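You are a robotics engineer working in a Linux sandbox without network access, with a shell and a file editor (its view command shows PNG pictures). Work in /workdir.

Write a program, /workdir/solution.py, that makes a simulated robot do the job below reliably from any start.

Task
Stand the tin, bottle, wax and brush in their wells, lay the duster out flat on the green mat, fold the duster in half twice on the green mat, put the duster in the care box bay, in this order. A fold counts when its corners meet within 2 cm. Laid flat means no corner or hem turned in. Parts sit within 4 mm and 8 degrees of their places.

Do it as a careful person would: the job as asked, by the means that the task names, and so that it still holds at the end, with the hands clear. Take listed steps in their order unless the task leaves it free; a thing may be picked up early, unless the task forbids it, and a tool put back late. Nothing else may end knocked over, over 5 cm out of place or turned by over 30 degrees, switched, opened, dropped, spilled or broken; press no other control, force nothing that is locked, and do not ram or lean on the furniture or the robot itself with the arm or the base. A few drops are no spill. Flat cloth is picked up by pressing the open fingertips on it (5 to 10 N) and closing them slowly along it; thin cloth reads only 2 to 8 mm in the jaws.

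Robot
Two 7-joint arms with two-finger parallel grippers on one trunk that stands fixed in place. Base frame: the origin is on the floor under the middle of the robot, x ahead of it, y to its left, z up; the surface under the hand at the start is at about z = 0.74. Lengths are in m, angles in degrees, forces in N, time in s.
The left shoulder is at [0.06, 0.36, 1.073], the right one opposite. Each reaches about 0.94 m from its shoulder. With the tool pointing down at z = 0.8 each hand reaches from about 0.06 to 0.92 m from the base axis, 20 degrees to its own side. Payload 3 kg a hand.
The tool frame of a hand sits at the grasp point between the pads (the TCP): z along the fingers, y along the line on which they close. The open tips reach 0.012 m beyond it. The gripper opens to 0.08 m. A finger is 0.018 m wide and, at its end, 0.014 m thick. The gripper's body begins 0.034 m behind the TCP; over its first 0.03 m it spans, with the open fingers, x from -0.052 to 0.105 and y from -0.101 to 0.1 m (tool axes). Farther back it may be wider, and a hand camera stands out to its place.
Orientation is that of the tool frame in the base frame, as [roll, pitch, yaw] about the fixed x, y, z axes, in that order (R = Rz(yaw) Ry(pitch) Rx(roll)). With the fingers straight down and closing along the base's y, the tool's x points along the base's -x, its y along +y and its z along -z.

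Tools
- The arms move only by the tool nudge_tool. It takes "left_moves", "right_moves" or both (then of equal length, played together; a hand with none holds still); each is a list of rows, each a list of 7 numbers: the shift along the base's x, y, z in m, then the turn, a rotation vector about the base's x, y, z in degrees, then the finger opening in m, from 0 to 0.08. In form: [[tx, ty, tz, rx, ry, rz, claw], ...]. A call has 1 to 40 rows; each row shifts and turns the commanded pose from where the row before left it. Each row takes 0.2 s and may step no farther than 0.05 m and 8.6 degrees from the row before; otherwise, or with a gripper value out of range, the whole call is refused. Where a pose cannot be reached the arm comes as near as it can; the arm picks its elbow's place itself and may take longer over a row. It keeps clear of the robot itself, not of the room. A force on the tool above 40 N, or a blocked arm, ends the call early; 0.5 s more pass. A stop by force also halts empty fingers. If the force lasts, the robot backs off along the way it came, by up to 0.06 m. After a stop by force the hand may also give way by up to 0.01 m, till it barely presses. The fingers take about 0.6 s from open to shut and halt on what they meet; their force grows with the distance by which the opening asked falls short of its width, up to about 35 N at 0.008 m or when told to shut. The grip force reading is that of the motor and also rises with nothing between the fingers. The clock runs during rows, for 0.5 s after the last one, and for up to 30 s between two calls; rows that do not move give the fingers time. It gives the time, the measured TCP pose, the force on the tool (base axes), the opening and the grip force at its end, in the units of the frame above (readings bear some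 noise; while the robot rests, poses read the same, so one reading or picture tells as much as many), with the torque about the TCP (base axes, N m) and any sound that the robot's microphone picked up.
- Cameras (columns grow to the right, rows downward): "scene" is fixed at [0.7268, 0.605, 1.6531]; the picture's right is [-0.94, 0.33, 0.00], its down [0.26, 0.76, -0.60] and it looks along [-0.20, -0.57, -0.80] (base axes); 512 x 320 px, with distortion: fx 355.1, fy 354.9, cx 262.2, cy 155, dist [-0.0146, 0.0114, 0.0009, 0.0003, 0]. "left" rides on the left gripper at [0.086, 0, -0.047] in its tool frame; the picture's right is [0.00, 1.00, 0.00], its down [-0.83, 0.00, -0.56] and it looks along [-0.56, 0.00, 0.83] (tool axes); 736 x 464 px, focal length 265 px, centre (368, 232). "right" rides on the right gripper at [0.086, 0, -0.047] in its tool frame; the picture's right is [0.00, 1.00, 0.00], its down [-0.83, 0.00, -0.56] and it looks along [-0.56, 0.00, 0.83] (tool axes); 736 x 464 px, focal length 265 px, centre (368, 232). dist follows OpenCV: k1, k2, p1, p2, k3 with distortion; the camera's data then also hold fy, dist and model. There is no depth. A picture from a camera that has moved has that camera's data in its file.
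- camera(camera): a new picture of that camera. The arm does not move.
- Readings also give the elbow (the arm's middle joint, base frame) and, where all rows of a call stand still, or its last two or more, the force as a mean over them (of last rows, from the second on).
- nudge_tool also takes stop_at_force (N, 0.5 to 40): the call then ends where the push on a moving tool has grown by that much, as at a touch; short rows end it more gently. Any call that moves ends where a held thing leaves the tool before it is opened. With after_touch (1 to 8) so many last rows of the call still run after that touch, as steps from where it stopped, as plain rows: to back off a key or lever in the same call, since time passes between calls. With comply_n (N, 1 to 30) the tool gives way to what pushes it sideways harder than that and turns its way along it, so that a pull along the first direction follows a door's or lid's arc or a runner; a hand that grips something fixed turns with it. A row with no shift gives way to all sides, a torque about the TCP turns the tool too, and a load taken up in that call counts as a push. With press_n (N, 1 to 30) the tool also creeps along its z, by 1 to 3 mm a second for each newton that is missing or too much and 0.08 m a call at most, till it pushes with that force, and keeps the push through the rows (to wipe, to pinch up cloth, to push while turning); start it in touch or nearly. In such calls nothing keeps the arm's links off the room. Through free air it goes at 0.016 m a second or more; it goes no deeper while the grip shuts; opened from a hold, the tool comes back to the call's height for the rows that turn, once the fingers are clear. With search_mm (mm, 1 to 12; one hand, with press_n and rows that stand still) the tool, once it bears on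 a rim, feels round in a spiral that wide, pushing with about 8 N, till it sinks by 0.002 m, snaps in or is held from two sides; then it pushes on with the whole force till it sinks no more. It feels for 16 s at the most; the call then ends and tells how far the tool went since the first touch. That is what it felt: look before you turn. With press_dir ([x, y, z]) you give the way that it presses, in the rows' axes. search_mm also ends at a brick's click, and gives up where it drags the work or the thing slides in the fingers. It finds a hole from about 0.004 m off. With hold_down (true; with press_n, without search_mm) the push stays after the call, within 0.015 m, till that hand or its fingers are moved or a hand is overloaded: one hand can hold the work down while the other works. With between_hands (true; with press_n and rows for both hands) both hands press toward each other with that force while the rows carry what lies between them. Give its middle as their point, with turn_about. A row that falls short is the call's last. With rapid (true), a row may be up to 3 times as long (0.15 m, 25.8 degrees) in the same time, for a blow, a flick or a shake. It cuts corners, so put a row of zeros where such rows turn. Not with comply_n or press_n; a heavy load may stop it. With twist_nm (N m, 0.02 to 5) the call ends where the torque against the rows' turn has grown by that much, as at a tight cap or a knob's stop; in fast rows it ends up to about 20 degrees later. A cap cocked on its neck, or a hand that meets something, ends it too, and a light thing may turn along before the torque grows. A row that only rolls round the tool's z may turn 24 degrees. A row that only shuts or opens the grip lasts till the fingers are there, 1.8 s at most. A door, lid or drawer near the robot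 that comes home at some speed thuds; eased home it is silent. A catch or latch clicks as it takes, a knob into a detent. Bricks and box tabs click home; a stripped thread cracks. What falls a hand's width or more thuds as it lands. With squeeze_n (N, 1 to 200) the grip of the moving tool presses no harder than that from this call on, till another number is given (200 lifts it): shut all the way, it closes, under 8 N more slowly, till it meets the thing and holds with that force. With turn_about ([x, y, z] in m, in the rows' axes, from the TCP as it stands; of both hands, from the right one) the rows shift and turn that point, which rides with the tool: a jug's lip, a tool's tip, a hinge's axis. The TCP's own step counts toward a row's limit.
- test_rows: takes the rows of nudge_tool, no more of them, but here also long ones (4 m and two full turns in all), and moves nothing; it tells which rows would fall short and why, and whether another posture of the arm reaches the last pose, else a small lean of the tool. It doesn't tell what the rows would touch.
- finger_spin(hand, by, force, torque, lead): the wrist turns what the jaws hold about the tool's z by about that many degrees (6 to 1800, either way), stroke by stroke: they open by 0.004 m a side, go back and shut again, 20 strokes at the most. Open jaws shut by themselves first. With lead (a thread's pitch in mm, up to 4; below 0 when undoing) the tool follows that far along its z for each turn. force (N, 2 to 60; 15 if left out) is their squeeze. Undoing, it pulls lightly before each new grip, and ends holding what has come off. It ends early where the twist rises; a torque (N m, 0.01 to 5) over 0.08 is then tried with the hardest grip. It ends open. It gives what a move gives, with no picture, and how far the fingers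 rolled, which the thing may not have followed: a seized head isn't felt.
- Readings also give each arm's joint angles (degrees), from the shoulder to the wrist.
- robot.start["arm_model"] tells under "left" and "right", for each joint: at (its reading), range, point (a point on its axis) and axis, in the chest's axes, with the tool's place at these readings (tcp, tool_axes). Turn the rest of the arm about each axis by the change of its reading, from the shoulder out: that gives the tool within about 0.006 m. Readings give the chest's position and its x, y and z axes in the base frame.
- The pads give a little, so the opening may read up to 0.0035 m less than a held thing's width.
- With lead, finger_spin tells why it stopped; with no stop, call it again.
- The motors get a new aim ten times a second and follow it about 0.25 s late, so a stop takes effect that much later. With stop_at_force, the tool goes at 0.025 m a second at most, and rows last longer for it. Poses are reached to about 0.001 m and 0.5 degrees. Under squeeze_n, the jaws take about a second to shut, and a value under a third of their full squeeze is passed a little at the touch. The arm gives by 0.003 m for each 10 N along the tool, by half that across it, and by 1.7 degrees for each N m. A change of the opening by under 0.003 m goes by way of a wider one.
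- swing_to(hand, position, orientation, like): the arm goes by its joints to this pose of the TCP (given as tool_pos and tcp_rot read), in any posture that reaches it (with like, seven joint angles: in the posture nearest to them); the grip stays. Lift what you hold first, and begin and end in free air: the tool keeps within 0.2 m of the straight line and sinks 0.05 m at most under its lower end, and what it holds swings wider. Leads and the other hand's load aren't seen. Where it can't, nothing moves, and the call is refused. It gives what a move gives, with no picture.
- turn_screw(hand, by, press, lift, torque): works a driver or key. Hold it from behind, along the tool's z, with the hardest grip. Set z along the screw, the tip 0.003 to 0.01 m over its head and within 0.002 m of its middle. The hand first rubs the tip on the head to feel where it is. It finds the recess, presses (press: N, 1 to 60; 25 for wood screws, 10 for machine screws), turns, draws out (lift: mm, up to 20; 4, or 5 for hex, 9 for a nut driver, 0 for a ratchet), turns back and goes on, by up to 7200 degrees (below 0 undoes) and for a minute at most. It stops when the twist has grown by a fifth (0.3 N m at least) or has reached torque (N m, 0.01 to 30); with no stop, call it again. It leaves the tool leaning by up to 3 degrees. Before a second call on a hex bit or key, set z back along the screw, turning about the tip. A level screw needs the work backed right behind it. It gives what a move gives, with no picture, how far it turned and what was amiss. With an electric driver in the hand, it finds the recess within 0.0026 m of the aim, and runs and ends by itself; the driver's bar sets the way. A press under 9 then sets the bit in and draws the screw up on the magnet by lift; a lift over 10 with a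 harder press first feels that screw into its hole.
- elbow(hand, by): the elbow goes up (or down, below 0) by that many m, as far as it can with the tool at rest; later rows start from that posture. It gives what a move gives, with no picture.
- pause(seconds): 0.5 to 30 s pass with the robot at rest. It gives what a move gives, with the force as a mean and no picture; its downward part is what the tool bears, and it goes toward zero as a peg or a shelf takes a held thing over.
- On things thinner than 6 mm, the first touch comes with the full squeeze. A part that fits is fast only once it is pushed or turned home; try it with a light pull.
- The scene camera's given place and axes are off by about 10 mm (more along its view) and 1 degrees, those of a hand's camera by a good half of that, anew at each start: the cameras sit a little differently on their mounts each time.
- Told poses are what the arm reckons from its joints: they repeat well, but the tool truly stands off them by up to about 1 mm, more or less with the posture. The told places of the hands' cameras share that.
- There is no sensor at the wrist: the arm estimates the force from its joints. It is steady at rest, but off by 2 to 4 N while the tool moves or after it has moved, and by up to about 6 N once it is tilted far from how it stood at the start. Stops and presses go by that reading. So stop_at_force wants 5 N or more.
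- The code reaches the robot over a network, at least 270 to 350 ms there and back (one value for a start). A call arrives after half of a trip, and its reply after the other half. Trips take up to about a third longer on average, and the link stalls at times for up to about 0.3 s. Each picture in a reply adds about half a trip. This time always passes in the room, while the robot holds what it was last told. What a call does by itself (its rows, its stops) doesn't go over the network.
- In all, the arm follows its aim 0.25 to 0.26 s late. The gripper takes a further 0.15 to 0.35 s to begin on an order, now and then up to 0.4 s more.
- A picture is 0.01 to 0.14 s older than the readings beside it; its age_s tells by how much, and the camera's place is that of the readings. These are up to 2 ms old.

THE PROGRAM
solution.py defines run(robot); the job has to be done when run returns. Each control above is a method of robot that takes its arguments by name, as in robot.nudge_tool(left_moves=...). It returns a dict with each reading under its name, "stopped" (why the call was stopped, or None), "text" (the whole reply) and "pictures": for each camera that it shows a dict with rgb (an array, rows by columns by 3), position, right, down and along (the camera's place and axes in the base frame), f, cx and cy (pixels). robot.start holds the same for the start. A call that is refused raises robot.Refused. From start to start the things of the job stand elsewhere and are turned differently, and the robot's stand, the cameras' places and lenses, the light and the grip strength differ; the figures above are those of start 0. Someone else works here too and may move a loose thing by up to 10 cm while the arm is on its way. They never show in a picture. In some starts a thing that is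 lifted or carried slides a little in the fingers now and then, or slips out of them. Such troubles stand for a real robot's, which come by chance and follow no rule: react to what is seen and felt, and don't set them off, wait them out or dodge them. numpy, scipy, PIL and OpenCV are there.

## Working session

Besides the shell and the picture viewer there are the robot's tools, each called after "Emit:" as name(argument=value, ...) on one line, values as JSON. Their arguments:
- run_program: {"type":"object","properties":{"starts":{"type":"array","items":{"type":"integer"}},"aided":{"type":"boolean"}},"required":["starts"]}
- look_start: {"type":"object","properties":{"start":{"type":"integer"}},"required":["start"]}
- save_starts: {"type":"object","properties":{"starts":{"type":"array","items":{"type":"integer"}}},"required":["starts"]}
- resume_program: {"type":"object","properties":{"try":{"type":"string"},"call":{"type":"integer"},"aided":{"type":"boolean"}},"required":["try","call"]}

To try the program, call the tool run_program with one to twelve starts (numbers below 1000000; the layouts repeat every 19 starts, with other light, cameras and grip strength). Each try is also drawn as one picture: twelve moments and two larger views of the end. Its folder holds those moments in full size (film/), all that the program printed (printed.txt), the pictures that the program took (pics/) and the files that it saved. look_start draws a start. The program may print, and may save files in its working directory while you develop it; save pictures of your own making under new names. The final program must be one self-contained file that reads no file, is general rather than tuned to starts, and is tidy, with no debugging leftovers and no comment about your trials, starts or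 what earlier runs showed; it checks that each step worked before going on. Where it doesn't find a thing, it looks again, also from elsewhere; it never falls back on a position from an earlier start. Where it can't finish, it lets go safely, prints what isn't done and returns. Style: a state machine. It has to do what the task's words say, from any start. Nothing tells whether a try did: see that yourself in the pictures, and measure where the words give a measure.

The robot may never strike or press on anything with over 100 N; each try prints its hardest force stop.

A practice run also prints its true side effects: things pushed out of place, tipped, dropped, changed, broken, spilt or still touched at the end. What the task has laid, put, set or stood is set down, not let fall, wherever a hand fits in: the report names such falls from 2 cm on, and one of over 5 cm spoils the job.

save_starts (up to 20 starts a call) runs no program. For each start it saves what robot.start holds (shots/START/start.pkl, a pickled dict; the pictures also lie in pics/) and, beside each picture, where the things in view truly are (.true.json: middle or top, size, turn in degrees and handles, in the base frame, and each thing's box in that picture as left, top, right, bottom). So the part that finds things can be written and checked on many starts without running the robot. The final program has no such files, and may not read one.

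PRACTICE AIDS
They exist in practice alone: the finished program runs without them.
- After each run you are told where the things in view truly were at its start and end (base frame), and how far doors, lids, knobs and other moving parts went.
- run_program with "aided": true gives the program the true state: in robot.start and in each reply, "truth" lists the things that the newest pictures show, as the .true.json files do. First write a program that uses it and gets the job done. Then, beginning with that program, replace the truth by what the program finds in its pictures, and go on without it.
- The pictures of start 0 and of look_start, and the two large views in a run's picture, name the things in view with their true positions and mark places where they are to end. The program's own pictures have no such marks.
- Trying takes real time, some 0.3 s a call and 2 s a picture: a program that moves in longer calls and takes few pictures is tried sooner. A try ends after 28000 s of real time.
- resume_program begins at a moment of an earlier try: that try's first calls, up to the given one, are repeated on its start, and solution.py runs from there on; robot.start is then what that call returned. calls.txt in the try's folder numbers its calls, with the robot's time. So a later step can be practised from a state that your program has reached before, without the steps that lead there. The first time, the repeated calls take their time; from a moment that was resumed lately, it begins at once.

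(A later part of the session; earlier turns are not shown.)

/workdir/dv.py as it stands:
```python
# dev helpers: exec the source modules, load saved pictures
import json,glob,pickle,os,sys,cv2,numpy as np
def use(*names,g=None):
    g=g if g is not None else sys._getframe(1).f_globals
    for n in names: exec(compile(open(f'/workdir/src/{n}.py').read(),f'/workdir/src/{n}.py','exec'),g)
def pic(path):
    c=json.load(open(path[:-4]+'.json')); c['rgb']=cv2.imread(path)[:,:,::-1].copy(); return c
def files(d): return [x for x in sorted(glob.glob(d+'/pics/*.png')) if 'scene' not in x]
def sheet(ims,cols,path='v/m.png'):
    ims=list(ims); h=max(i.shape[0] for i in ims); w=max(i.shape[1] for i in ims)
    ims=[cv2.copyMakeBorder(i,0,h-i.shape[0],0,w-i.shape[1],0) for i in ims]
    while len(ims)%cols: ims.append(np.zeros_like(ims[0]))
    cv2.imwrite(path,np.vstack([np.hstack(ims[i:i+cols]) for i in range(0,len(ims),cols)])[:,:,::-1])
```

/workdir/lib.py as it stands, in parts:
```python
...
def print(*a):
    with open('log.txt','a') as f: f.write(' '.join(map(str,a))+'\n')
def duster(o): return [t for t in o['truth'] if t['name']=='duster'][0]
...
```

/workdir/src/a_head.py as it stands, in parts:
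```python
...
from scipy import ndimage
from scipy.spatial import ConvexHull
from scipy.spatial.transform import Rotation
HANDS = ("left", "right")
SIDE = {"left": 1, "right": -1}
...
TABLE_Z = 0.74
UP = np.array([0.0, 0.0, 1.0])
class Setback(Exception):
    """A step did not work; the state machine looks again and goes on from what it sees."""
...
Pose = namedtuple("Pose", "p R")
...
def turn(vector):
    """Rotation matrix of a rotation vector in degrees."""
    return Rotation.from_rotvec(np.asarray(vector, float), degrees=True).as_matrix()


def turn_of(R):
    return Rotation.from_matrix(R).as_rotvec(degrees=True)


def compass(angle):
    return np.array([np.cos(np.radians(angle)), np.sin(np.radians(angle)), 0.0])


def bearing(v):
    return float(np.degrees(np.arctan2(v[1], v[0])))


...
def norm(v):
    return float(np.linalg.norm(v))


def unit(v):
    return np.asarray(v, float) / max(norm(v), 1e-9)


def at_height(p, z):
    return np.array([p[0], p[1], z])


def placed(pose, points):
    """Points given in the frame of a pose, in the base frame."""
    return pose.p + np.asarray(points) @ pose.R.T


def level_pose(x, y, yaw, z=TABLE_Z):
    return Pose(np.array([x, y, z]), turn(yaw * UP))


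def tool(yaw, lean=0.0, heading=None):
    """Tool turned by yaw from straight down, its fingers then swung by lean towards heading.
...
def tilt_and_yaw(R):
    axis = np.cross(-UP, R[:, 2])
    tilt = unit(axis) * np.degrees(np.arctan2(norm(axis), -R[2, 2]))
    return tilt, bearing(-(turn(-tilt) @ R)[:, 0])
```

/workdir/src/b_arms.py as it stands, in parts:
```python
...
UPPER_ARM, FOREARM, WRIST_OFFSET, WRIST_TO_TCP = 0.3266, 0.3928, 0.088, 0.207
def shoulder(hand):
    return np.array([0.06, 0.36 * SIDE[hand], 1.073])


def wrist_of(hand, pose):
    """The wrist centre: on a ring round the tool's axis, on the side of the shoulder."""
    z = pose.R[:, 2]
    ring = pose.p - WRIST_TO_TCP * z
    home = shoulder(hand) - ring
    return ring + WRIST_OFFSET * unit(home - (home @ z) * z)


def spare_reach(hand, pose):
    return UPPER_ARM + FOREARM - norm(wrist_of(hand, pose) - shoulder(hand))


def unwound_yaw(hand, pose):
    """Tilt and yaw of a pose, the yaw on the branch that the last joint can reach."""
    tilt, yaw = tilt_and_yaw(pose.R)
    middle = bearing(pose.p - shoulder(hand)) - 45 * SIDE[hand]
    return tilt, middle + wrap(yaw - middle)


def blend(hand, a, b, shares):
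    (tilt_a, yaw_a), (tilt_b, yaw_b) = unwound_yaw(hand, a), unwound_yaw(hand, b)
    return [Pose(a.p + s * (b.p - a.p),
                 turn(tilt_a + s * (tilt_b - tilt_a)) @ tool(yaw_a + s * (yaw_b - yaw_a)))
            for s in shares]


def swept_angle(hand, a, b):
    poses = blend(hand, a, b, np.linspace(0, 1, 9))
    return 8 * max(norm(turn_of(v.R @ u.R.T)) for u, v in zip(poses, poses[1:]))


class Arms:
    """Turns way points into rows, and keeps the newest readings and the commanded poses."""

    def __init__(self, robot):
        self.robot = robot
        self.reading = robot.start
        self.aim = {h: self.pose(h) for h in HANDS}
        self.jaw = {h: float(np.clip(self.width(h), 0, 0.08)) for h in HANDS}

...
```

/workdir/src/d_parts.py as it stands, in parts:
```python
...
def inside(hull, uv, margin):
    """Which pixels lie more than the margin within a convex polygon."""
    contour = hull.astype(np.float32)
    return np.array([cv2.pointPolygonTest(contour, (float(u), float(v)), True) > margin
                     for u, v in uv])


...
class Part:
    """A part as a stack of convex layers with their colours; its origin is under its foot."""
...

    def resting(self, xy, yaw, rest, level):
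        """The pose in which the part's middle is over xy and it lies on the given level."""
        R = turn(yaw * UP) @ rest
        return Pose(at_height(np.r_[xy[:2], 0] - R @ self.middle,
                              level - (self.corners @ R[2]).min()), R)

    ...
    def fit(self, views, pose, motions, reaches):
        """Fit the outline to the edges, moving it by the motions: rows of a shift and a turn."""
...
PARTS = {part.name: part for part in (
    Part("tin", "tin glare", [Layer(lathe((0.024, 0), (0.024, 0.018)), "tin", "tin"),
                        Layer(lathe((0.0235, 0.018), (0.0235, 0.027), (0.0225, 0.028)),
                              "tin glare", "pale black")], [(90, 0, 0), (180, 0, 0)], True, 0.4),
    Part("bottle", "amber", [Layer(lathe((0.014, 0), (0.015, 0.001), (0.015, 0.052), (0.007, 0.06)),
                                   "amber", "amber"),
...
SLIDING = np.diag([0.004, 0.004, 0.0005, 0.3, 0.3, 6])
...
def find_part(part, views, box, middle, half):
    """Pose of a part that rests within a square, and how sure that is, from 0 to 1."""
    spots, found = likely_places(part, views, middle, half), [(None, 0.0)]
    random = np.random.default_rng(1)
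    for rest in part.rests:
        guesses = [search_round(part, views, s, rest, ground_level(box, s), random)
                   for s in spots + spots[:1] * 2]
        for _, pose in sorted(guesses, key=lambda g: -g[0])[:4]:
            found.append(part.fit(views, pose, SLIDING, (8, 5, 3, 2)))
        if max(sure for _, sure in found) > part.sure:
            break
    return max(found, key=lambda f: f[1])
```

```bash
cd /workdir; python3 - <<'E'
s=open('src/b_arms.py').read()
a=s.index("class Arms:")
s=s[:a]+'''def elbow_of(hand, wrist):
    """The elbow when it stands straight above the line from the shoulder to the wrist."""
    line = wrist - shoulder(hand)
    along = np.clip((norm(line) ** 2 + UPPER_ARM ** 2 - FOREARM ** 2) / (2 * norm(line)),
                    -UPPER_ARM, UPPER_ARM)
    lift = unit(np.cross(np.cross(line, UP), line)) * np.sqrt(UPPER_ARM ** 2 - along ** 2)
    return shoulder(hand) + along * unit(line) + lift


def within_reach(hand, pose, spare=0.002):
    roll = unwound_yaw(hand, pose)[1] - bearing(pose.p - shoulder(hand)) + 45 * SIDE[hand]
    return spare < spare_reach(hand, pose) < 0.5 and abs(roll) < 155


def raised(pose, by):
    return Pose(pose.p + by * UP, pose.R)


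PARK = {h: Pose(np.array([0.4, 0.58 * SIDE[h], 1.02]), tool(-45 * SIDE[h])) for h in HANDS}
PARK_JOINTS = {"left": [36, -21, 0, 149, 0, 53, -9], "right": [-36, -21, 0, 149, 0, 53, -81]}
CLEAR_Z = 0.9


class Arms:
    """Turns way points into rows, and keeps the newest readings and the commanded poses."""

    def __init__(self, robot):
        self.robot = robot
        self.reading = robot.start
        self.aim = {h: self.pose(h) for h in HANDS}
        self.jaw = {h: float(np.clip(self.width(h), 0, 0.08)) for h in HANDS}

    def pose(self, hand):
        R = Rotation.from_euler("xyz", self.reading[hand + "_tcp_rot"], degrees=True).as_matrix()
        return Pose(np.array(self.reading[hand + "_tool_pos"], float), R)

    def width(self, hand):
        return self.reading[hand + "_width"]

    def _rows(self, way, step, degrees):
        hands = [h for h in HANDS if any(h in point or h + "_jaw" in point for point in way)]
        aim, jaw, rows = dict(self.aim), dict(self.jaw), {h + "_moves": [] for h in hands}
        for point in way:
            goal = {h: point.get(h, aim[h]) for h in hands}
            goal = {h: g if isinstance(g, Pose) else Pose(np.array(g, float), aim[h].R)
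                    for h, g in goal.items()}
            count = max(max(norm(goal[h].p - aim[h].p) / point.get("step", step),
                            swept_angle(h, aim[h], goal[h]) / degrees) for h in hands)
            count = max(int(np.ceil(count - 1e-6)), point.get("rows", 1))
            for h in hands:
                jaw[h] = float(np.clip(point.get(h + "_jaw", jaw[h]), 0, 0.08))
                poses = blend(h, aim[h], goal[h], np.linspace(0, 1, count + 1))
                rows[h + "_moves"] += [
                    [*map(float, v.p - u.p), *map(float, turn_of(v.R @ u.R.T)), jaw[h]]
                    for u, v in zip(poses, poses[1:])]
                aim[h] = goal[h]
        return rows, {h: aim[h] for h in hands}, jaw

    def feel(self, *way, step=0.049, **options):
        """Go through the way points; gives why the move was stopped, or None.

        A way point maps "left" and "right" to a pose or a position, "left_jaw" and
        "right_jaw" to an opening, and may set its own "step" and least number of "rows".
        """
        rows, aim, self.jaw = self._rows(way, step, 8.3)
        for first in range(0, max(map(len, rows.values())), 40):
            part = {name: moves[first:first + 40] for name, moves in rows.items()}
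            self.reading = self.robot.nudge_tool(**part, **options)
            if self.reading["stopped"]:
                break
        for h in HANDS if self.reading["stopped"] else aim:
            now = self.pose(h)
            as_asked = not self.reading["stopped"] and "press_n" not in options and (
                norm(now.p - aim[h].p) < 0.003 and norm(turn_of(now.R @ aim[h].R.T)) < 1.5)
            self.aim[h] = aim[h] if as_asked else now
        return self.reading["stopped"]

    def move(self, *way, **options):
        """Like feel, for a move that has to arrive."""
        goals = self._rows(way, 1, 180)[1]
        stopped = self.feel(*way, **options)
        if stopped:
            raise Setback(stopped)
        for hand, goal in goals.items():
            if norm(self.pose(hand).p - goal.p) > 0.012:
                raise Setback(f"the {hand} arm fell short")

    def can_follow(self, *way):
        rows = self._rows([{h: point[h] for h in HANDS if h in point} for point in way], 0.3, 45)[0]
        return "short" not in self.robot.test_rows(**rows)["text"]

    def overhead(self, **goals):
        """Way points that take hands to their goals over the top of everything on the table."""
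        def lifted(poses):
            return {h: raised(poses[h], max(0.0, CLEAR_Z - poses[h].p[2])) for h in goals}

        return [lifted(self.aim), lifted(goals), goals]

    def park(self, *hands):
        """Move hands out of the way, and untwist their arms there."""
        away = {h: PARK[h] for h in hands if norm(self.aim[h].p - PARK[h].p) > 0.02}
        if away:
            self.feel(*self.overhead(**away))
        for hand in hands:
            joints = np.array(self.reading[hand + "_joint angles"])
            if abs(joints - PARK_JOINTS[hand]).max() > 30:
                angles = Rotation.from_matrix(PARK[hand].R).as_euler("xyz", degrees=True)
                self.reading = self.robot.swing_to(
                    hand=hand, position=PARK[hand].p.tolist(), orientation=angles.tolist(),
                    like=PARK_JOINTS[hand])
                self.aim[hand] = self.pose(hand)
'''
open('src/b_arms.py','w').write(s)
s=open('src/a_head.py').read()
s=s.replace('''def level_pose(''','''def chain(a, b):
    """Pose b, given in the frame of pose a, in the base frame."""
    return Pose(placed(a, b.p), a.R @ b.R)


def inverse(pose):
    return Pose(-pose.p @ pose.R, pose.R.T)


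def level_pose(''')
open('src/a_head.py','w').write(s)
s=open('src/d_parts.py').read()
s=s.replace('''    def resting(self''','''    def sunk(self, depth):
        """What shows of the part when it stands this deep in a well."""
        layers = [layer._replace(corners=np.maximum(layer.corners, [-1, -1, depth]))
                  for layer in self.layers]
        return Part(self.name, self.key, layers, [], self.is_round, self.sure)

    def resting(self''')
s=s.replace('''            found.append(part.fit(views, pose, SLIDING, (8, 5, 3, 2)))
''','''            pose, sure = part.fit(views, pose, SLIDING, (8, 5, 3, 2))
            found.append((pose, sure * (1 if pose.R[2, 2] > 0.9 else 0.85)))
''')
open('src/d_parts.py','w').write(s)
E
cat > src/e_plan.py <<'E'


# ------------------------------------------------------------------ planning a transfer

Obstacle = namedtuple("Obstacle", "pose half is_round")
Transfer = namedtuple("Transfer", "cost hand pick place goal width")
CARRY_Z = 0.78
RELEASE_GAP = 0.006


def lattice(low, high, counts):
    return np.array(list(itertools.product(*map(np.linspace, low, high, counts))))


HAND_BODY = np.vstack([lattice((-0.021, -0.101, -0.036), (0.021, 0.101, -0.036), (3, 15, 1)),
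                       lattice((-0.027, -0.101, -0.1), (0.027, 0.101, -0.056), (2, 15, 3)),
                       lattice((-0.052, -0.02, -0.074), (-0.035, 0.02, -0.034), (2, 3, 3)),
                       lattice((0.072, -0.018, -0.07), (0.105, 0.018, -0.034), (2, 3, 2)),
                       lattice((0.035, 0, -0.075), (0.06, 0, -0.075), (3, 1, 1))])
FINGER = np.vstack([lattice((-0.009, 0, -0.006), (0.009, 0.014, 0.012), (3, 3, 3)),
                    lattice((-0.011, 0.006, -0.034), (0.011, 0.026, -0.02), (2, 3, 2))])


def hand_points(jaw):
    finger = FINGER + [0, jaw / 2, 0]
    return np.vstack([finger, finger * [1, -1, 1], HAND_BODY])


def arm_balls(hand, pose):
    """Centres of balls of 0.058 m radius that hold the wrist and the forearm."""
    wrist = wrist_of(hand, pose)
    return np.vstack([placed(pose, [(0, 0, -0.15), (0, 0, -WRIST_TO_TCP)]),
                      np.linspace(wrist, elbow_of(hand, wrist), 9)[:6]])


def gap_to(obstacles, points):
    """Least distance from the points to the table and the obstacles, below zero inside."""
    points = points.reshape(-1, 3)
    gap = points[:, 2].min() - TABLE_Z
    for pose, half, is_round in obstacles:
        local = abs((points - pose.p) @ pose.R)
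        if is_round:
            local[:, 0], local[:, 1] = np.hypot(local[:, 0], local[:, 1]), 0
        out = local - half
        gap = min(gap, (np.linalg.norm(np.maximum(out, 0), axis=1) + np.minimum(out.max(1), 0)).min())
    return gap


def part_obstacles(part, pose):
    return [Obstacle(Pose(placed(pose, (solid.min(0) + solid.max(0)) / 2), pose.R),
                     np.ptp(solid, axis=0) / 2, part.is_round) for solid in part.solids]


def box_obstacles(box):
    x, y = BOX_HALF
    blocks = [((-x, -y, 0), (x, y, FLOOR_Z)), ((INSERT_X, -y, 0), (x, y, INSERT_Z)),
              ((-x, -y, 0), (BOX_WALL - x, y, RIM_Z)), ((x - BOX_WALL, -y, 0), (x, y, RIM_Z)),
              ((-x, -y, 0), (x, BOX_WALL - y, RIM_Z)), ((-x, y - BOX_WALL, 0), (x, y, RIM_Z))]
    return [Obstacle(Pose(placed(box, (low + high) / 2), box.R), (high - low) / 2, False)
            for low, high in np.array(blocks)]


def well_pose(box, name):
    return Pose(placed(box, (WELL_X, WELL_Y[name], FLOOR_Z)), box.R)


def spun(pose, yaws):
    return [Pose(pose.p, turn(yaw * UP) @ pose.R) for yaw in yaws]


def grips(part, pose):
    """Ways to grip a part with level jaws: the tool's pose, the width held, and a cost."""
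    corners = placed(pose, part.corners)
    middle, top = placed(pose, part.middle), corners[:, 2].max()
    upright = abs(pose.R[2, 2]) > 0.7
    level_axis = pose.R[:, 0] if upright else pose.R[:, 2]
    step = 15 if upright and part.is_round else 90
    leans = (15, 0, -15, -25, -35, -42, -48) if upright else (45, 20, 0, -20, -45, -55, -70)
    if part.name == "bottle":
        middle = placed(pose, 0.05 * UP if upright else 0.042 * UP)
    for yaw, lean in itertools.product(bearing(level_axis) + np.arange(0, 360, step), leans):
        R = tool(yaw, lean)
        width, length = np.ptp(corners @ R[:, 1]), np.ptp(corners @ compass(yaw))
        tip = -(FINGER @ R[2]).min()
        z = top - (0.0115 if part.name == "tin" else 0.014) + tip
        if part.name == "bottle" or not upright:
            z = max(middle[2], corners[:, 2].min() + tip + 0.003)
        shifts = [0] if part.is_round or lean > -30 else [0, length / 2 - 0.011, length / 2 - 0.006]
        for shift in shifts if width < 0.066 else []:
            cost = (lean / 60) ** 2 + 20 * shift + 0.3 * (width > length + 0.002)
            yield Pose(at_height(middle + shift * compass(yaw), z), R), width, cost


class Planner:
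    """Finds grips and routes that keep the hand and its load off the things round it."""

    def __init__(self, box, parts, duster):
        self.box, self.parts, self.duster = box, parts, duster

    def obstacles(self, but):
        return box_obstacles(self.box) + [o for name, pose in self.parts.items() if name != but
                                          for o in part_obstacles(PARTS[name], pose)]

    def on_duster(self, points):
        """Share of the points that may be in the heap of cloth."""
        points = points.reshape(-1, 3)
        low = points[points[:, 2] < TABLE_Z + 0.05]
        return (self.duster.query(low[:, :2])[0] < 0.005).sum() / len(points)

    def standing_cost(self, hand, pose, jaw, obstacles):
        """Cost of bringing the hand straight down to a pose; infinite if that can't be done."""
        if not (within_reach(hand, pose) and within_reach(hand, raised(pose, 0.06))
                and pose.p[1] * SIDE[hand] > -0.3):
            return np.inf
        lifts = np.arange(0, 0.07, 0.012)[:, None, None] * UP
        points = placed(pose, hand_points(jaw))
        fingers, body = points[:2 * len(FINGER)], points[2 * len(FINGER):]
        gap = min(gap_to(obstacles, body + lifts), gap_to(obstacles, fingers + lifts) + 0.003,
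                  gap_to(obstacles, arm_balls(hand, pose)) - 0.058)
        if gap < 0.0025:
            return np.inf
        return (150 * max(0, 0.009 - gap) + 40 * max(0, 0.02 - spare_reach(hand, pose))
                + 3 * self.on_duster(fingers))

    def release_pose(self, place, width):
        """The place pose, raised as far as the fingers need to clear the rim of the box."""
        fingers = placed(place, hand_points(width + RELEASE_GAP))[:2 * len(FINGER)]
        for lift in np.arange(0, 0.0065, 0.001):
            if gap_to(box_obstacles(self.box), fingers + lift * UP) > 0.001:
                break
        return raised(place, lift)

    def transfers(self, part, pose, goals):
        """All ways to move a part to one of the goals in one grip, the best first."""
        obstacles, own = self.obstacles(part.name), part_obstacles(part, pose)
        found, known = [], {}
        for hand, (pick, width, cost) in itertools.product(HANDS, list(grips(part, pose))):
            cost += self.standing_cost(hand, pick, width + 0.014, obstacles)
            if cost == np.inf or gap_to(own, placed(pick, HAND_BODY)) < 0.003:
                continue
            for goal in goals:
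                place = chain(goal, chain(inverse(pose), pick))
                key = (hand, *np.round(np.r_[place.p * 500, place.R.ravel() * 20]))
                if key not in known:
                    known[key] = self.standing_cost(hand, self.release_pose(place, width),
                                                    width + RELEASE_GAP, obstacles)
                if known[key] < np.inf:
                    twist = unwound_yaw(hand, place)[1] - unwound_yaw(hand, pick)[1]
                    found.append(Transfer(cost + known[key] + (twist / 200) ** 2,
                                          hand, pick, place, goal, width))
        return sorted(found, key=lambda transfer: transfer.cost)

    def to_well(self, part, pose):
        yaws = range(0, 360, 15 if part.is_round else 180)
        return self.transfers(part, pose, spun(well_pose(self.box, part.name), yaws))

    def to_bay(self, part, pose):
        """Ways to stand a part up in the bay so that a new grip can take it to its well."""
        goals = []
        for y in (0.0, -0.05, 0.05):
            spot = Pose(placed(self.box, BAY_MIDDLE + [0, y, 0]), self.box.R)
            others = self.obstacles(part.name)[len(box_obstacles(self.box)):]
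            if gap_to(others, spot.p + 0.03 * UP) > 0.029:
                goals += spun(spot, range(0, 360, 30))
        return self.transfers(part, pose, goals)

    def route(self, part, transfer, end):
        """Way points from the pick to the end pose, low but clear of everything."""
        hand, pick = transfer.hand, transfer.pick
        load = placed(chain(inverse(transfer.place), transfer.goal), part.points)
        points = np.vstack([load, hand_points(transfer.width)])
        obstacles, best = self.obstacles(part.name), (np.inf, None)
        detours = [None] + [BAY_MIDDLE + [x, y, 0] for x in (0, -0.1, -0.2) for y in (0, -0.1, 0.1)]

        def at_level(pose, z):
            return raised(pose, z - placed(pose, load)[:, 2].min())

        for z, detour in itertools.product((CARRY_Z, CARRY_Z + 0.015, CARRY_Z + 0.06), detours):
            way = [at_level(pick, z), at_level(end, z)]
            if detour is not None:
                halfway = blend(hand, *way, [0.5])[0]
                way.insert(1, at_level(Pose(placed(self.box, detour), halfway.R), z))
            poses = [p for a, b in zip(way, way[1:]) for p in blend(hand, a, b, np.linspace(0, 1, 20))]
            cloud = np.array([placed(p, points) for p in poses])
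            gap = min(gap_to(obstacles, cloud), gap_to(
                obstacles, np.array([arm_balls(hand, p) for p in poses])) - 0.058)
            cost = (sum(norm(b.p - a.p) for a, b in zip(way, way[1:])) + 20 * (z - CARRY_Z)
                    + 300 * max(0, 0.006 - gap) + 30 * max(0, 0.013 - gap)
                    + 10 * self.on_duster(cloud[:, :len(load)]))
            if cost < best[0] and all(within_reach(hand, p) for p in poses):
                best = (cost, way + [end])
        return best[1]
E
sed -i 's/from scipy.spatial import ConvexHull/from scipy.spatial import ConvexHull, cKDTree/' src/a_head.py
cat > t_plan.py <<'E'
from dv import *
import time
use('a_head','b_arms','c_view','d_bench','d_parts','e_plan')
TN={'tin':'dubbin tin','bottle':'oil bottle','wax':'wax block','brush':'horsehair brush'}
def desc(t):
    f=lambda p:(int(unwound_yaw(t.hand,p)[1]),int(round(norm(tilt_and_yaw(p.R)[0]))))
    return f"{t.hand[0]} c{t.cost:.1f} {f(t.pick)}->{f(t.place)} w{t.width*1e3:.0f}"
for i in range(19):
    T={t['name']:t for t in json.load(open(f'shots/{i}/pics/000_scene.true.json'))['things']}
    m=T['green mat']['top']; box=level_pose(m[0]+.05,m[1]+.325,0)
    parts={n:level_pose(*T[k]['centre'][:2],T[k]['yaw']+90) for n,k in TN.items()}
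    P=Planner(box,parts,cKDTree([[9,9]])); out=f'{i} {m[:2]}'; t0=time.time()
    for n,part in PARTS.items():
        tr=P.to_well(part,parts[n])
        if not tr:
            tb=P.to_bay(part,parts[n]); k=next(t for t in tb[:60] if P.to_well(part,t.goal)) ; out+=f' | {n} VIA {desc(k)}'; parts[n]=k.goal; tr=P.to_well(part,parts[n])
        t=tr[0]; w=P.route(part,t,raised(t.place,0.03)); out+=f' | {n} {desc(t)} r{len(w) if w else None}/{(w[0].p[2]-t.pick.p[2])*1e3 if w else 0:.0f}'
        parts[n]=t.goal
    print(out,round(time.time()-t0,1))
E
python3 t_plan.py
```

```text
0 [0.678, -0.08] | tin l c0.7 (42, 0)->(45, 0) w48 r3/40 | bottle l c0.0 (-63, 0)->(-60, 0) w30 r3/40 | wax l c0.8 (-152, 0)->(-90, 0) w34 r3/40 | brush l c1.4 (-6, 15)->(90, 15) w58 r3/40 4.4
1 [0.628, -0.13] | tin l c0.7 (-160, 0)->(-165, 0) w48 r3/40 | bottle l c0.0 (34, 0)->(30, 0) w30 r3/40 | wax l c0.7 (-129, 0)->(-90, 0) w34 r3/40 | brush l c1.1 (86, 0)->(90, 0) w58 r4/40 5.5
2 [0.578, -0.23] | tin l c0.7 (41, 35)->(44, 35) w48 r4/40 | bottle l c0.0 (-139, 0)->(-135, 0) w30 r3/40 | wax l c0.7 (-140, 0)->(-90, 0) w34 r3/40 | brush r c1.1 (116, 0)->(89, 0) w58 r3/40 5.7
3 [0.628, -0.23] | tin l c0.7 (-19, 0)->(-15, 0) w48 r3/40 | bottle l c0.0 (23, 0)->(29, 0) w30 r3/40 | wax l c0.8 (-21, 0)->(-90, 0) w34 r3/40 | brush r c1.3 (58, 15)->(90, 15) w58 r3/40 5.2
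4 [0.578, -0.08] | tin l c0.7 (48, 35)->(45, 35) w48 r4/40 | bottle l c0.0 (-167, 0)->(-165, 0) w30 r3/40 | wax l c0.7 (-82, 0)->(-90, 0) w34 r3/40 | brush l c1.1 (71, 0)->(90, 0) w58 r3/40 4.7
5 [0.678, -0.13] | tin l c0.7 (70, 0)->(75, 0) w48 r4/40 | bottle l c0.0 (-188, 0)->(-194, 0) w30 r4/40 | wax l c0.9 (-184, 48)->(-180, 48) w24 r3/40 | brush l c1.5 (-112, 35)->(-180, 35) w24 r4/40 4.5
6 [0.528, -0.13] | tin l c0.7 (53, 35)->(44, 35) w48 r4/40 | bottle l c0.0 (71, 0)->(75, 0) w30 r3/40 | wax l c0.7 (-96, 0)->(-90, 0) w34 r3/40 | brush r c1.2 (13, 0)->(90, 0) w58 r3/40 4.9
7 [0.678, -0.23] | tin l c0.7 (-37, 15)->(-59, 15) w48 r4/40 | bottle l c0.1 (-71, 15)->(-75, 15) w30 r3/40 | wax l c1.0 (-103, 48)->(-180, 48) w24 r3/40 | brush l c1.4 (-155, 35)->(-180, 35) w24 r4/40 4.2
8 [0.578, -0.18] | tin l c0.7 (15, 0)->(14, 0) w48 r4/40 | bottle l c0.0 (-176, 0)->(-180, 0) w30 r3/40 | wax l c0.8 (-162, 0)->(-90, 0) w34 r4/40 | brush l c1.2 (-133, 15)->(-90, 15) w58 r3/40 4.9
9 [0.678, -0.28] | tin l c0.7 (-50, 15)->(-60, 15) w48 r4/40 | bottle l c0.1 (-44, 15)->(-44, 15) w30 r4/40 | wax l c1.6 (-76, 35)->(-180, 35) w24 r4/40 | brush l c1.4 (-167, 35)->(-180, 35) w24 r3/40 4.3
10 [0.728, -0.28] | tin l c0.8 (-188, 25)->(-195, 25) w48 r3/40 | bottle l c0.3 (-214, 35)->(-210, 35) w30 r3/40 | wax l c1.1 (-165, 48)->(-180, 48) w24 r3/40 | brush r c1.6 (89, 35)->(180, 35) w24 r4/40 4.1
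11 [0.678, -0.18] | tin l c0.7 (-101, 0)->(-105, 0) w48 r3/40 | bottle l c0.1 (-182, 15)->(-180, 15) w30 r4/40 | wax l c1.3 (-54, 48)->(-180, 48) w24 r4/40 | brush l c1.4 (-174, 35)->(-180, 35) w24 r3/40 4.9
12 [0.628, -0.13] | tin l c0.7 (-57, 0)->(-59, 0) w48 r3/40 | bottle l c0.0 (30, 0)->(30, 0) w30 r4/40 | wax l c0.8 (-35, 0)->(-90, 0) w34 r3/40 | brush l c1.3 (-8, 15)->(-90, 15) w58 r3/40 5.3
13 [0.578, -0.18] | tin l c0.7 (-17, 0)->(-15, 0) w48 r3/40 | bottle l c0.0 (-174, 0)->(-180, 0) w30 r3/40 | wax l c0.7 (-123, 0)->(-90, 0) w34 r3/40 | brush l c1.1 (-122, 15)->(-90, 15) w58 r3/40 5.6
14 [0.728, -0.13] | tin l c0.7 (-36, 15)->(-30, 15) w48 r3/40 | bottle l c0.1 (-17, 15)->(-15, 15) w30 r3/40 | wax l c0.9 (-134, 48)->(-180, 48) w24 r3/40 | brush l c1.5 (-117, 35)->(-180, 35) w24 r4/40 4.7
15 [0.678, -0.18] | tin l c0.7 (-201, 0)->(-195, 0) w48 r3/40 | bottle l c0.1 (10, 15)->(15, 15) w30 r4/40 | wax l c1.1 (-83, 48)->(-180, 48) w24 r3/40 | brush l c1.6 (-90, 35)->(-180, 35) w24 r4/40 5.0
16 [0.678, -0.23] | tin l c0.7 (53, 15)->(59, 15) w48 r3/40 | bottle l c0.1 (-192, 15)->(-194, 15) w30 r3/40 | wax l c1.0 (-127, 48)->(-180, 48) w24 r3/40 | brush r c1.5 (97, 35)->(180, 35) w24 r4/40 5.0
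17 [0.678, -0.13] | tin l c0.7 (-137, 0)->(-135, 0) w48 r4/40 | bottle l c0.0 (-172, 0)->(-165, 0) w30 r3/40 | wax l c1.1 (-58, 0)->(-90, 0) w34 r3/40 | brush l c1.5 (29, 25)->(90, 25) w58 r3/40 4.3
18 [0.528, -0.18] | tin l c0.7 (-210, 0)->(-210, 0) w48 r3/40 | bottle r c0.1 (186, 15)->(180, 15) w30 r3/40 | wax l c0.7 (-131, 0)->(-90, 0) w34 r3/40 | brush r c1.1 (96, 0)->(89, 0) w58 r3/40 5.5
```

```bash
cd /workdir && ls && ls src runs | head -80 && wc -l src/*.py
```

```text
__pycache__
build.py
cal8.pkl
cam.py
col8.pkl
dv.py
kin.py
lg.py
lib.py
mont.py
pics
poses8.pkl
runs
shots
solution.py
src
start0
t_box.py
t_box2.py
t_cal.py
t_col.py
t_dbg.py
t_det.py
t_parts.py
t_plan.py
v
runs:
002_start0
003_start0
004_start0
005_start1
005_start4
005_start6
006_start0
006_start1
006_start12
006_start4
006_start6
006_start9
007_start1
007_start12
007_start13
007_start18
007_start4
007_start6
008_start19
008_start20
008_start21
008_start22
008_start23
008_start24
008_start25
008_start26
008_start28
008_start29
008_start32
008_start33

src:
a_head.py
b_arms.py
c_view.py
d_bench.py
d_parts.py
devbase.py
e_plan.py
exp1.py
exp2.py
   92 src/a_head.py
  153 src/b_arms.py
  233 src/c_view.py
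  105 src/d_bench.py
  190 src/d_parts.py
   26 src/devbase.py
  192 src/e_plan.py
   99 src/exp1.py
   20 src/exp2.py
 1110 total
```

```bash
cd /workdir && cat src/a_head.py src/b_arms.py
```

```text
import copy
import itertools
from collections import namedtuple

import cv2
import numpy as np
from scipy import ndimage
from scipy.spatial import ConvexHull, cKDTree
from scipy.spatial.transform import Rotation

HANDS = ("left", "right")
SIDE = {"left": 1, "right": -1}
OTHER = {"left": "right", "right": "left"}
TABLE_Z = 0.74
UP = np.array([0.0, 0.0, 1.0])


class Setback(Exception):
    """A step did not work; the state machine looks again and goes on from what it sees."""


# ------------------------------------------------------------------ geometry

Pose = namedtuple("Pose", "p R")
DOWN = np.diag([-1.0, 1.0, -1.0])


def turn(vector):
    """Rotation matrix of a rotation vector in degrees."""
    return Rotation.from_rotvec(np.asarray(vector, float), degrees=True).as_matrix()


def turn_of(R):
    return Rotation.from_matrix(R).as_rotvec(degrees=True)


def compass(angle):
    return np.array([np.cos(np.radians(angle)), np.sin(np.radians(angle)), 0.0])


def bearing(v):
    return float(np.degrees(np.arctan2(v[1], v[0])))


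def wrap(angle, period=360.0):
    return (angle + period / 2) % period - period / 2


def norm(v):
    return float(np.linalg.norm(v))


def unit(v):
    return np.asarray(v, float) / max(norm(v), 1e-9)


def at_height(p, z):
    return np.array([p[0], p[1], z])


def placed(pose, points):
    """Points given in the frame of a pose, in the base frame."""
    return pose.p + np.asarray(points) @ pose.R.T


def chain(a, b):
    """Pose b, given in the frame of pose a, in the base frame."""
    return Pose(placed(a, b.p), a.R @ b.R)


def inverse(pose):
    return Pose(-pose.p @ pose.R, pose.R.T)


def level_pose(x, y, yaw, z=TABLE_Z):
    return Pose(np.array([x, y, z]), turn(yaw * UP))


def tool(yaw, lean=0.0, heading=None):
    """Tool turned by yaw from straight down, its fingers then swung by lean towards heading.

    At yaw 0 the jaws close along y and the camera is on the robot's side.  With the heading
    left out, a positive lean lowers the camera and a negative one raises it.
    """
    heading = yaw if heading is None else heading
    return turn(lean * compass(heading - 90)) @ turn(yaw * UP) @ DOWN


def tilt_and_yaw(R):
    axis = np.cross(-UP, R[:, 2])
    tilt = unit(axis) * np.degrees(np.arctan2(norm(axis), -R[2, 2]))
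    return tilt, bearing(-(turn(-tilt) @ R)[:, 0])


# ------------------------------------------------------------------ arms

UPPER_ARM, FOREARM, WRIST_OFFSET, WRIST_TO_TCP = 0.3266, 0.3928, 0.088, 0.207


def shoulder(hand):
    return np.array([0.06, 0.36 * SIDE[hand], 1.073])


def wrist_of(hand, pose):
    """The wrist centre: on a ring round the tool's axis, on the side of the shoulder."""
    z = pose.R[:, 2]
    ring = pose.p - WRIST_TO_TCP * z
    home = shoulder(hand) - ring
    return ring + WRIST_OFFSET * unit(home - (home @ z) * z)


def spare_reach(hand, pose):
    return UPPER_ARM + FOREARM - norm(wrist_of(hand, pose) - shoulder(hand))


def unwound_yaw(hand, pose):
    """Tilt and yaw of a pose, the yaw on the branch that the last joint can reach."""
    tilt, yaw = tilt_and_yaw(pose.R)
    middle = bearing(pose.p - shoulder(hand)) - 45 * SIDE[hand]
    return tilt, middle + wrap(yaw - middle)


def blend(hand, a, b, shares):
    (tilt_a, yaw_a), (tilt_b, yaw_b) = unwound_yaw(hand, a), unwound_yaw(hand, b)
    return [Pose(a.p + s * (b.p - a.p),
                 turn(tilt_a + s * (tilt_b - tilt_a)) @ tool(yaw_a + s * (yaw_b - yaw_a)))
            for s in shares]


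def swept_angle(hand, a, b):
    poses = blend(hand, a, b, np.linspace(0, 1, 9))
    return 8 * max(norm(turn_of(v.R @ u.R.T)) for u, v in zip(poses, poses[1:]))


def elbow_of(hand, wrist):
    """The elbow when it stands straight above the line from the shoulder to the wrist."""
    line = wrist - shoulder(hand)
    along = np.clip((norm(line) ** 2 + UPPER_ARM ** 2 - FOREARM ** 2) / (2 * norm(line)),
                    -UPPER_ARM, UPPER_ARM)
    lift = unit(np.cross(np.cross(line, UP), line)) * np.sqrt(UPPER_ARM ** 2 - along ** 2)
    return shoulder(hand) + along * unit(line) + lift


def within_reach(hand, pose, spare=0.002):
    roll = unwound_yaw(hand, pose)[1] - bearing(pose.p - shoulder(hand)) + 45 * SIDE[hand]
    return spare < spare_reach(hand, pose) < 0.5 and abs(roll) < 155


def raised(pose, by):
    return Pose(pose.p + by * UP, pose.R)


PARK = {h: Pose(np.array([0.4, 0.58 * SIDE[h], 1.02]), tool(-45 * SIDE[h])) for h in HANDS}
PARK_JOINTS = {"left": [36, -21, 0, 149, 0, 53, -9], "right": [-36, -21, 0, 149, 0, 53, -81]}
CLEAR_Z = 0.9


class Arms:
    """Turns way points into rows, and keeps the newest readings and the commanded poses."""

    def __init__(self, robot):
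        self.robot = robot
        self.reading = robot.start
        self.aim = {h: self.pose(h) for h in HANDS}
        self.jaw = {h: float(np.clip(self.width(h), 0, 0.08)) for h in HANDS}

    def pose(self, hand):
        R = Rotation.from_euler("xyz", self.reading[hand + "_tcp_rot"], degrees=True).as_matrix()
        return Pose(np.array(self.reading[hand + "_tool_pos"], float), R)

    def width(self, hand):
        return self.reading[hand + "_width"]

    def _rows(self, way, step, degrees):
        hands = [h for h in HANDS if any(h in point or h + "_jaw" in point for point in way)]
        aim, jaw, rows = dict(self.aim), dict(self.jaw), {h + "_moves": [] for h in hands}
        for point in way:
            goal = {h: point.get(h, aim[h]) for h in hands}
            goal = {h: g if isinstance(g, Pose) else Pose(np.array(g, float), aim[h].R)
                    for h, g in goal.items()}
            count = max(max(norm(goal[h].p - aim[h].p) / point.get("step", step),
                            swept_angle(h, aim[h], goal[h]) / degrees) for h in hands)
            count = max(int(np.ceil(count - 1e-6)), point.get("rows", 1))
            for h in hands:
                jaw[h] = float(np.clip(point.get(h + "_jaw", jaw[h]), 0, 0.08))
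                poses = blend(h, aim[h], goal[h], np.linspace(0, 1, count + 1))
                rows[h + "_moves"] += [
                    [*map(float, v.p - u.p), *map(float, turn_of(v.R @ u.R.T)), jaw[h]]
                    for u, v in zip(poses, poses[1:])]
                aim[h] = goal[h]
        return rows, {h: aim[h] for h in hands}, jaw

    def feel(self, *way, step=0.049, **options):
        """Go through the way points; gives why the move was stopped, or None.

        A way point maps "left" and "right" to a pose or a position, "left_jaw" and
        "right_jaw" to an opening, and may set its own "step" and least number of "rows".
        """
        rows, aim, self.jaw = self._rows(way, step, 8.3)
        for first in range(0, max(map(len, rows.values())), 40):
            part = {name: moves[first:first + 40] for name, moves in rows.items()}
            self.reading = self.robot.nudge_tool(**part, **options)
            if self.reading["stopped"]:
                break
        for h in HANDS if self.reading["stopped"] else aim:
            now = self.pose(h)
            as_asked = not self.reading["stopped"] and "press_n" not in options and (
                norm(now.p - aim[h].p) < 0.003 and norm(turn_of(now.R @ aim[h].R.T)) < 1.5)
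            self.aim[h] = aim[h] if as_asked else now
        return self.reading["stopped"]

    def move(self, *way, **options):
        """Like feel, for a move that has to arrive."""
        goals = self._rows(way, 1, 180)[1]
        stopped = self.feel(*way, **options)
        if stopped:
            raise Setback(stopped)
        for hand, goal in goals.items():
            if norm(self.pose(hand).p - goal.p) > 0.012:
                raise Setback(f"the {hand} arm fell short")

    def can_follow(self, *way):
        rows = self._rows([{h: point[h] for h in HANDS if h in point} for point in way], 0.3, 45)[0]
        return "short" not in self.robot.test_rows(**rows)["text"]

    def overhead(self, **goals):
        """Way points that take hands to their goals over the top of everything on the table."""
        def lifted(poses):
            return {h: raised(poses[h], max(0.0, CLEAR_Z - poses[h].p[2])) for h in goals}

        return [lifted(self.aim), lifted(goals), goals]

    def park(self, *hands):
        """Move hands out of the way, and untwist their arms there."""
        away = {h: PARK[h] for h in hands if norm(self.aim[h].p - PARK[h].p) > 0.02}
        if away:
            self.feel(*self.overhead(**away))
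        for hand in hands:
            joints = np.array(self.reading[hand + "_joint angles"])
            if abs(joints - PARK_JOINTS[hand]).max() > 30:
                angles = Rotation.from_matrix(PARK[hand].R).as_euler("xyz", degrees=True)
                self.reading = self.robot.swing_to(
                    hand=hand, position=PARK[hand].p.tolist(), orientation=angles.tolist(),
                    like=PARK_JOINTS[hand])
                self.aim[hand] = self.pose(hand)
```

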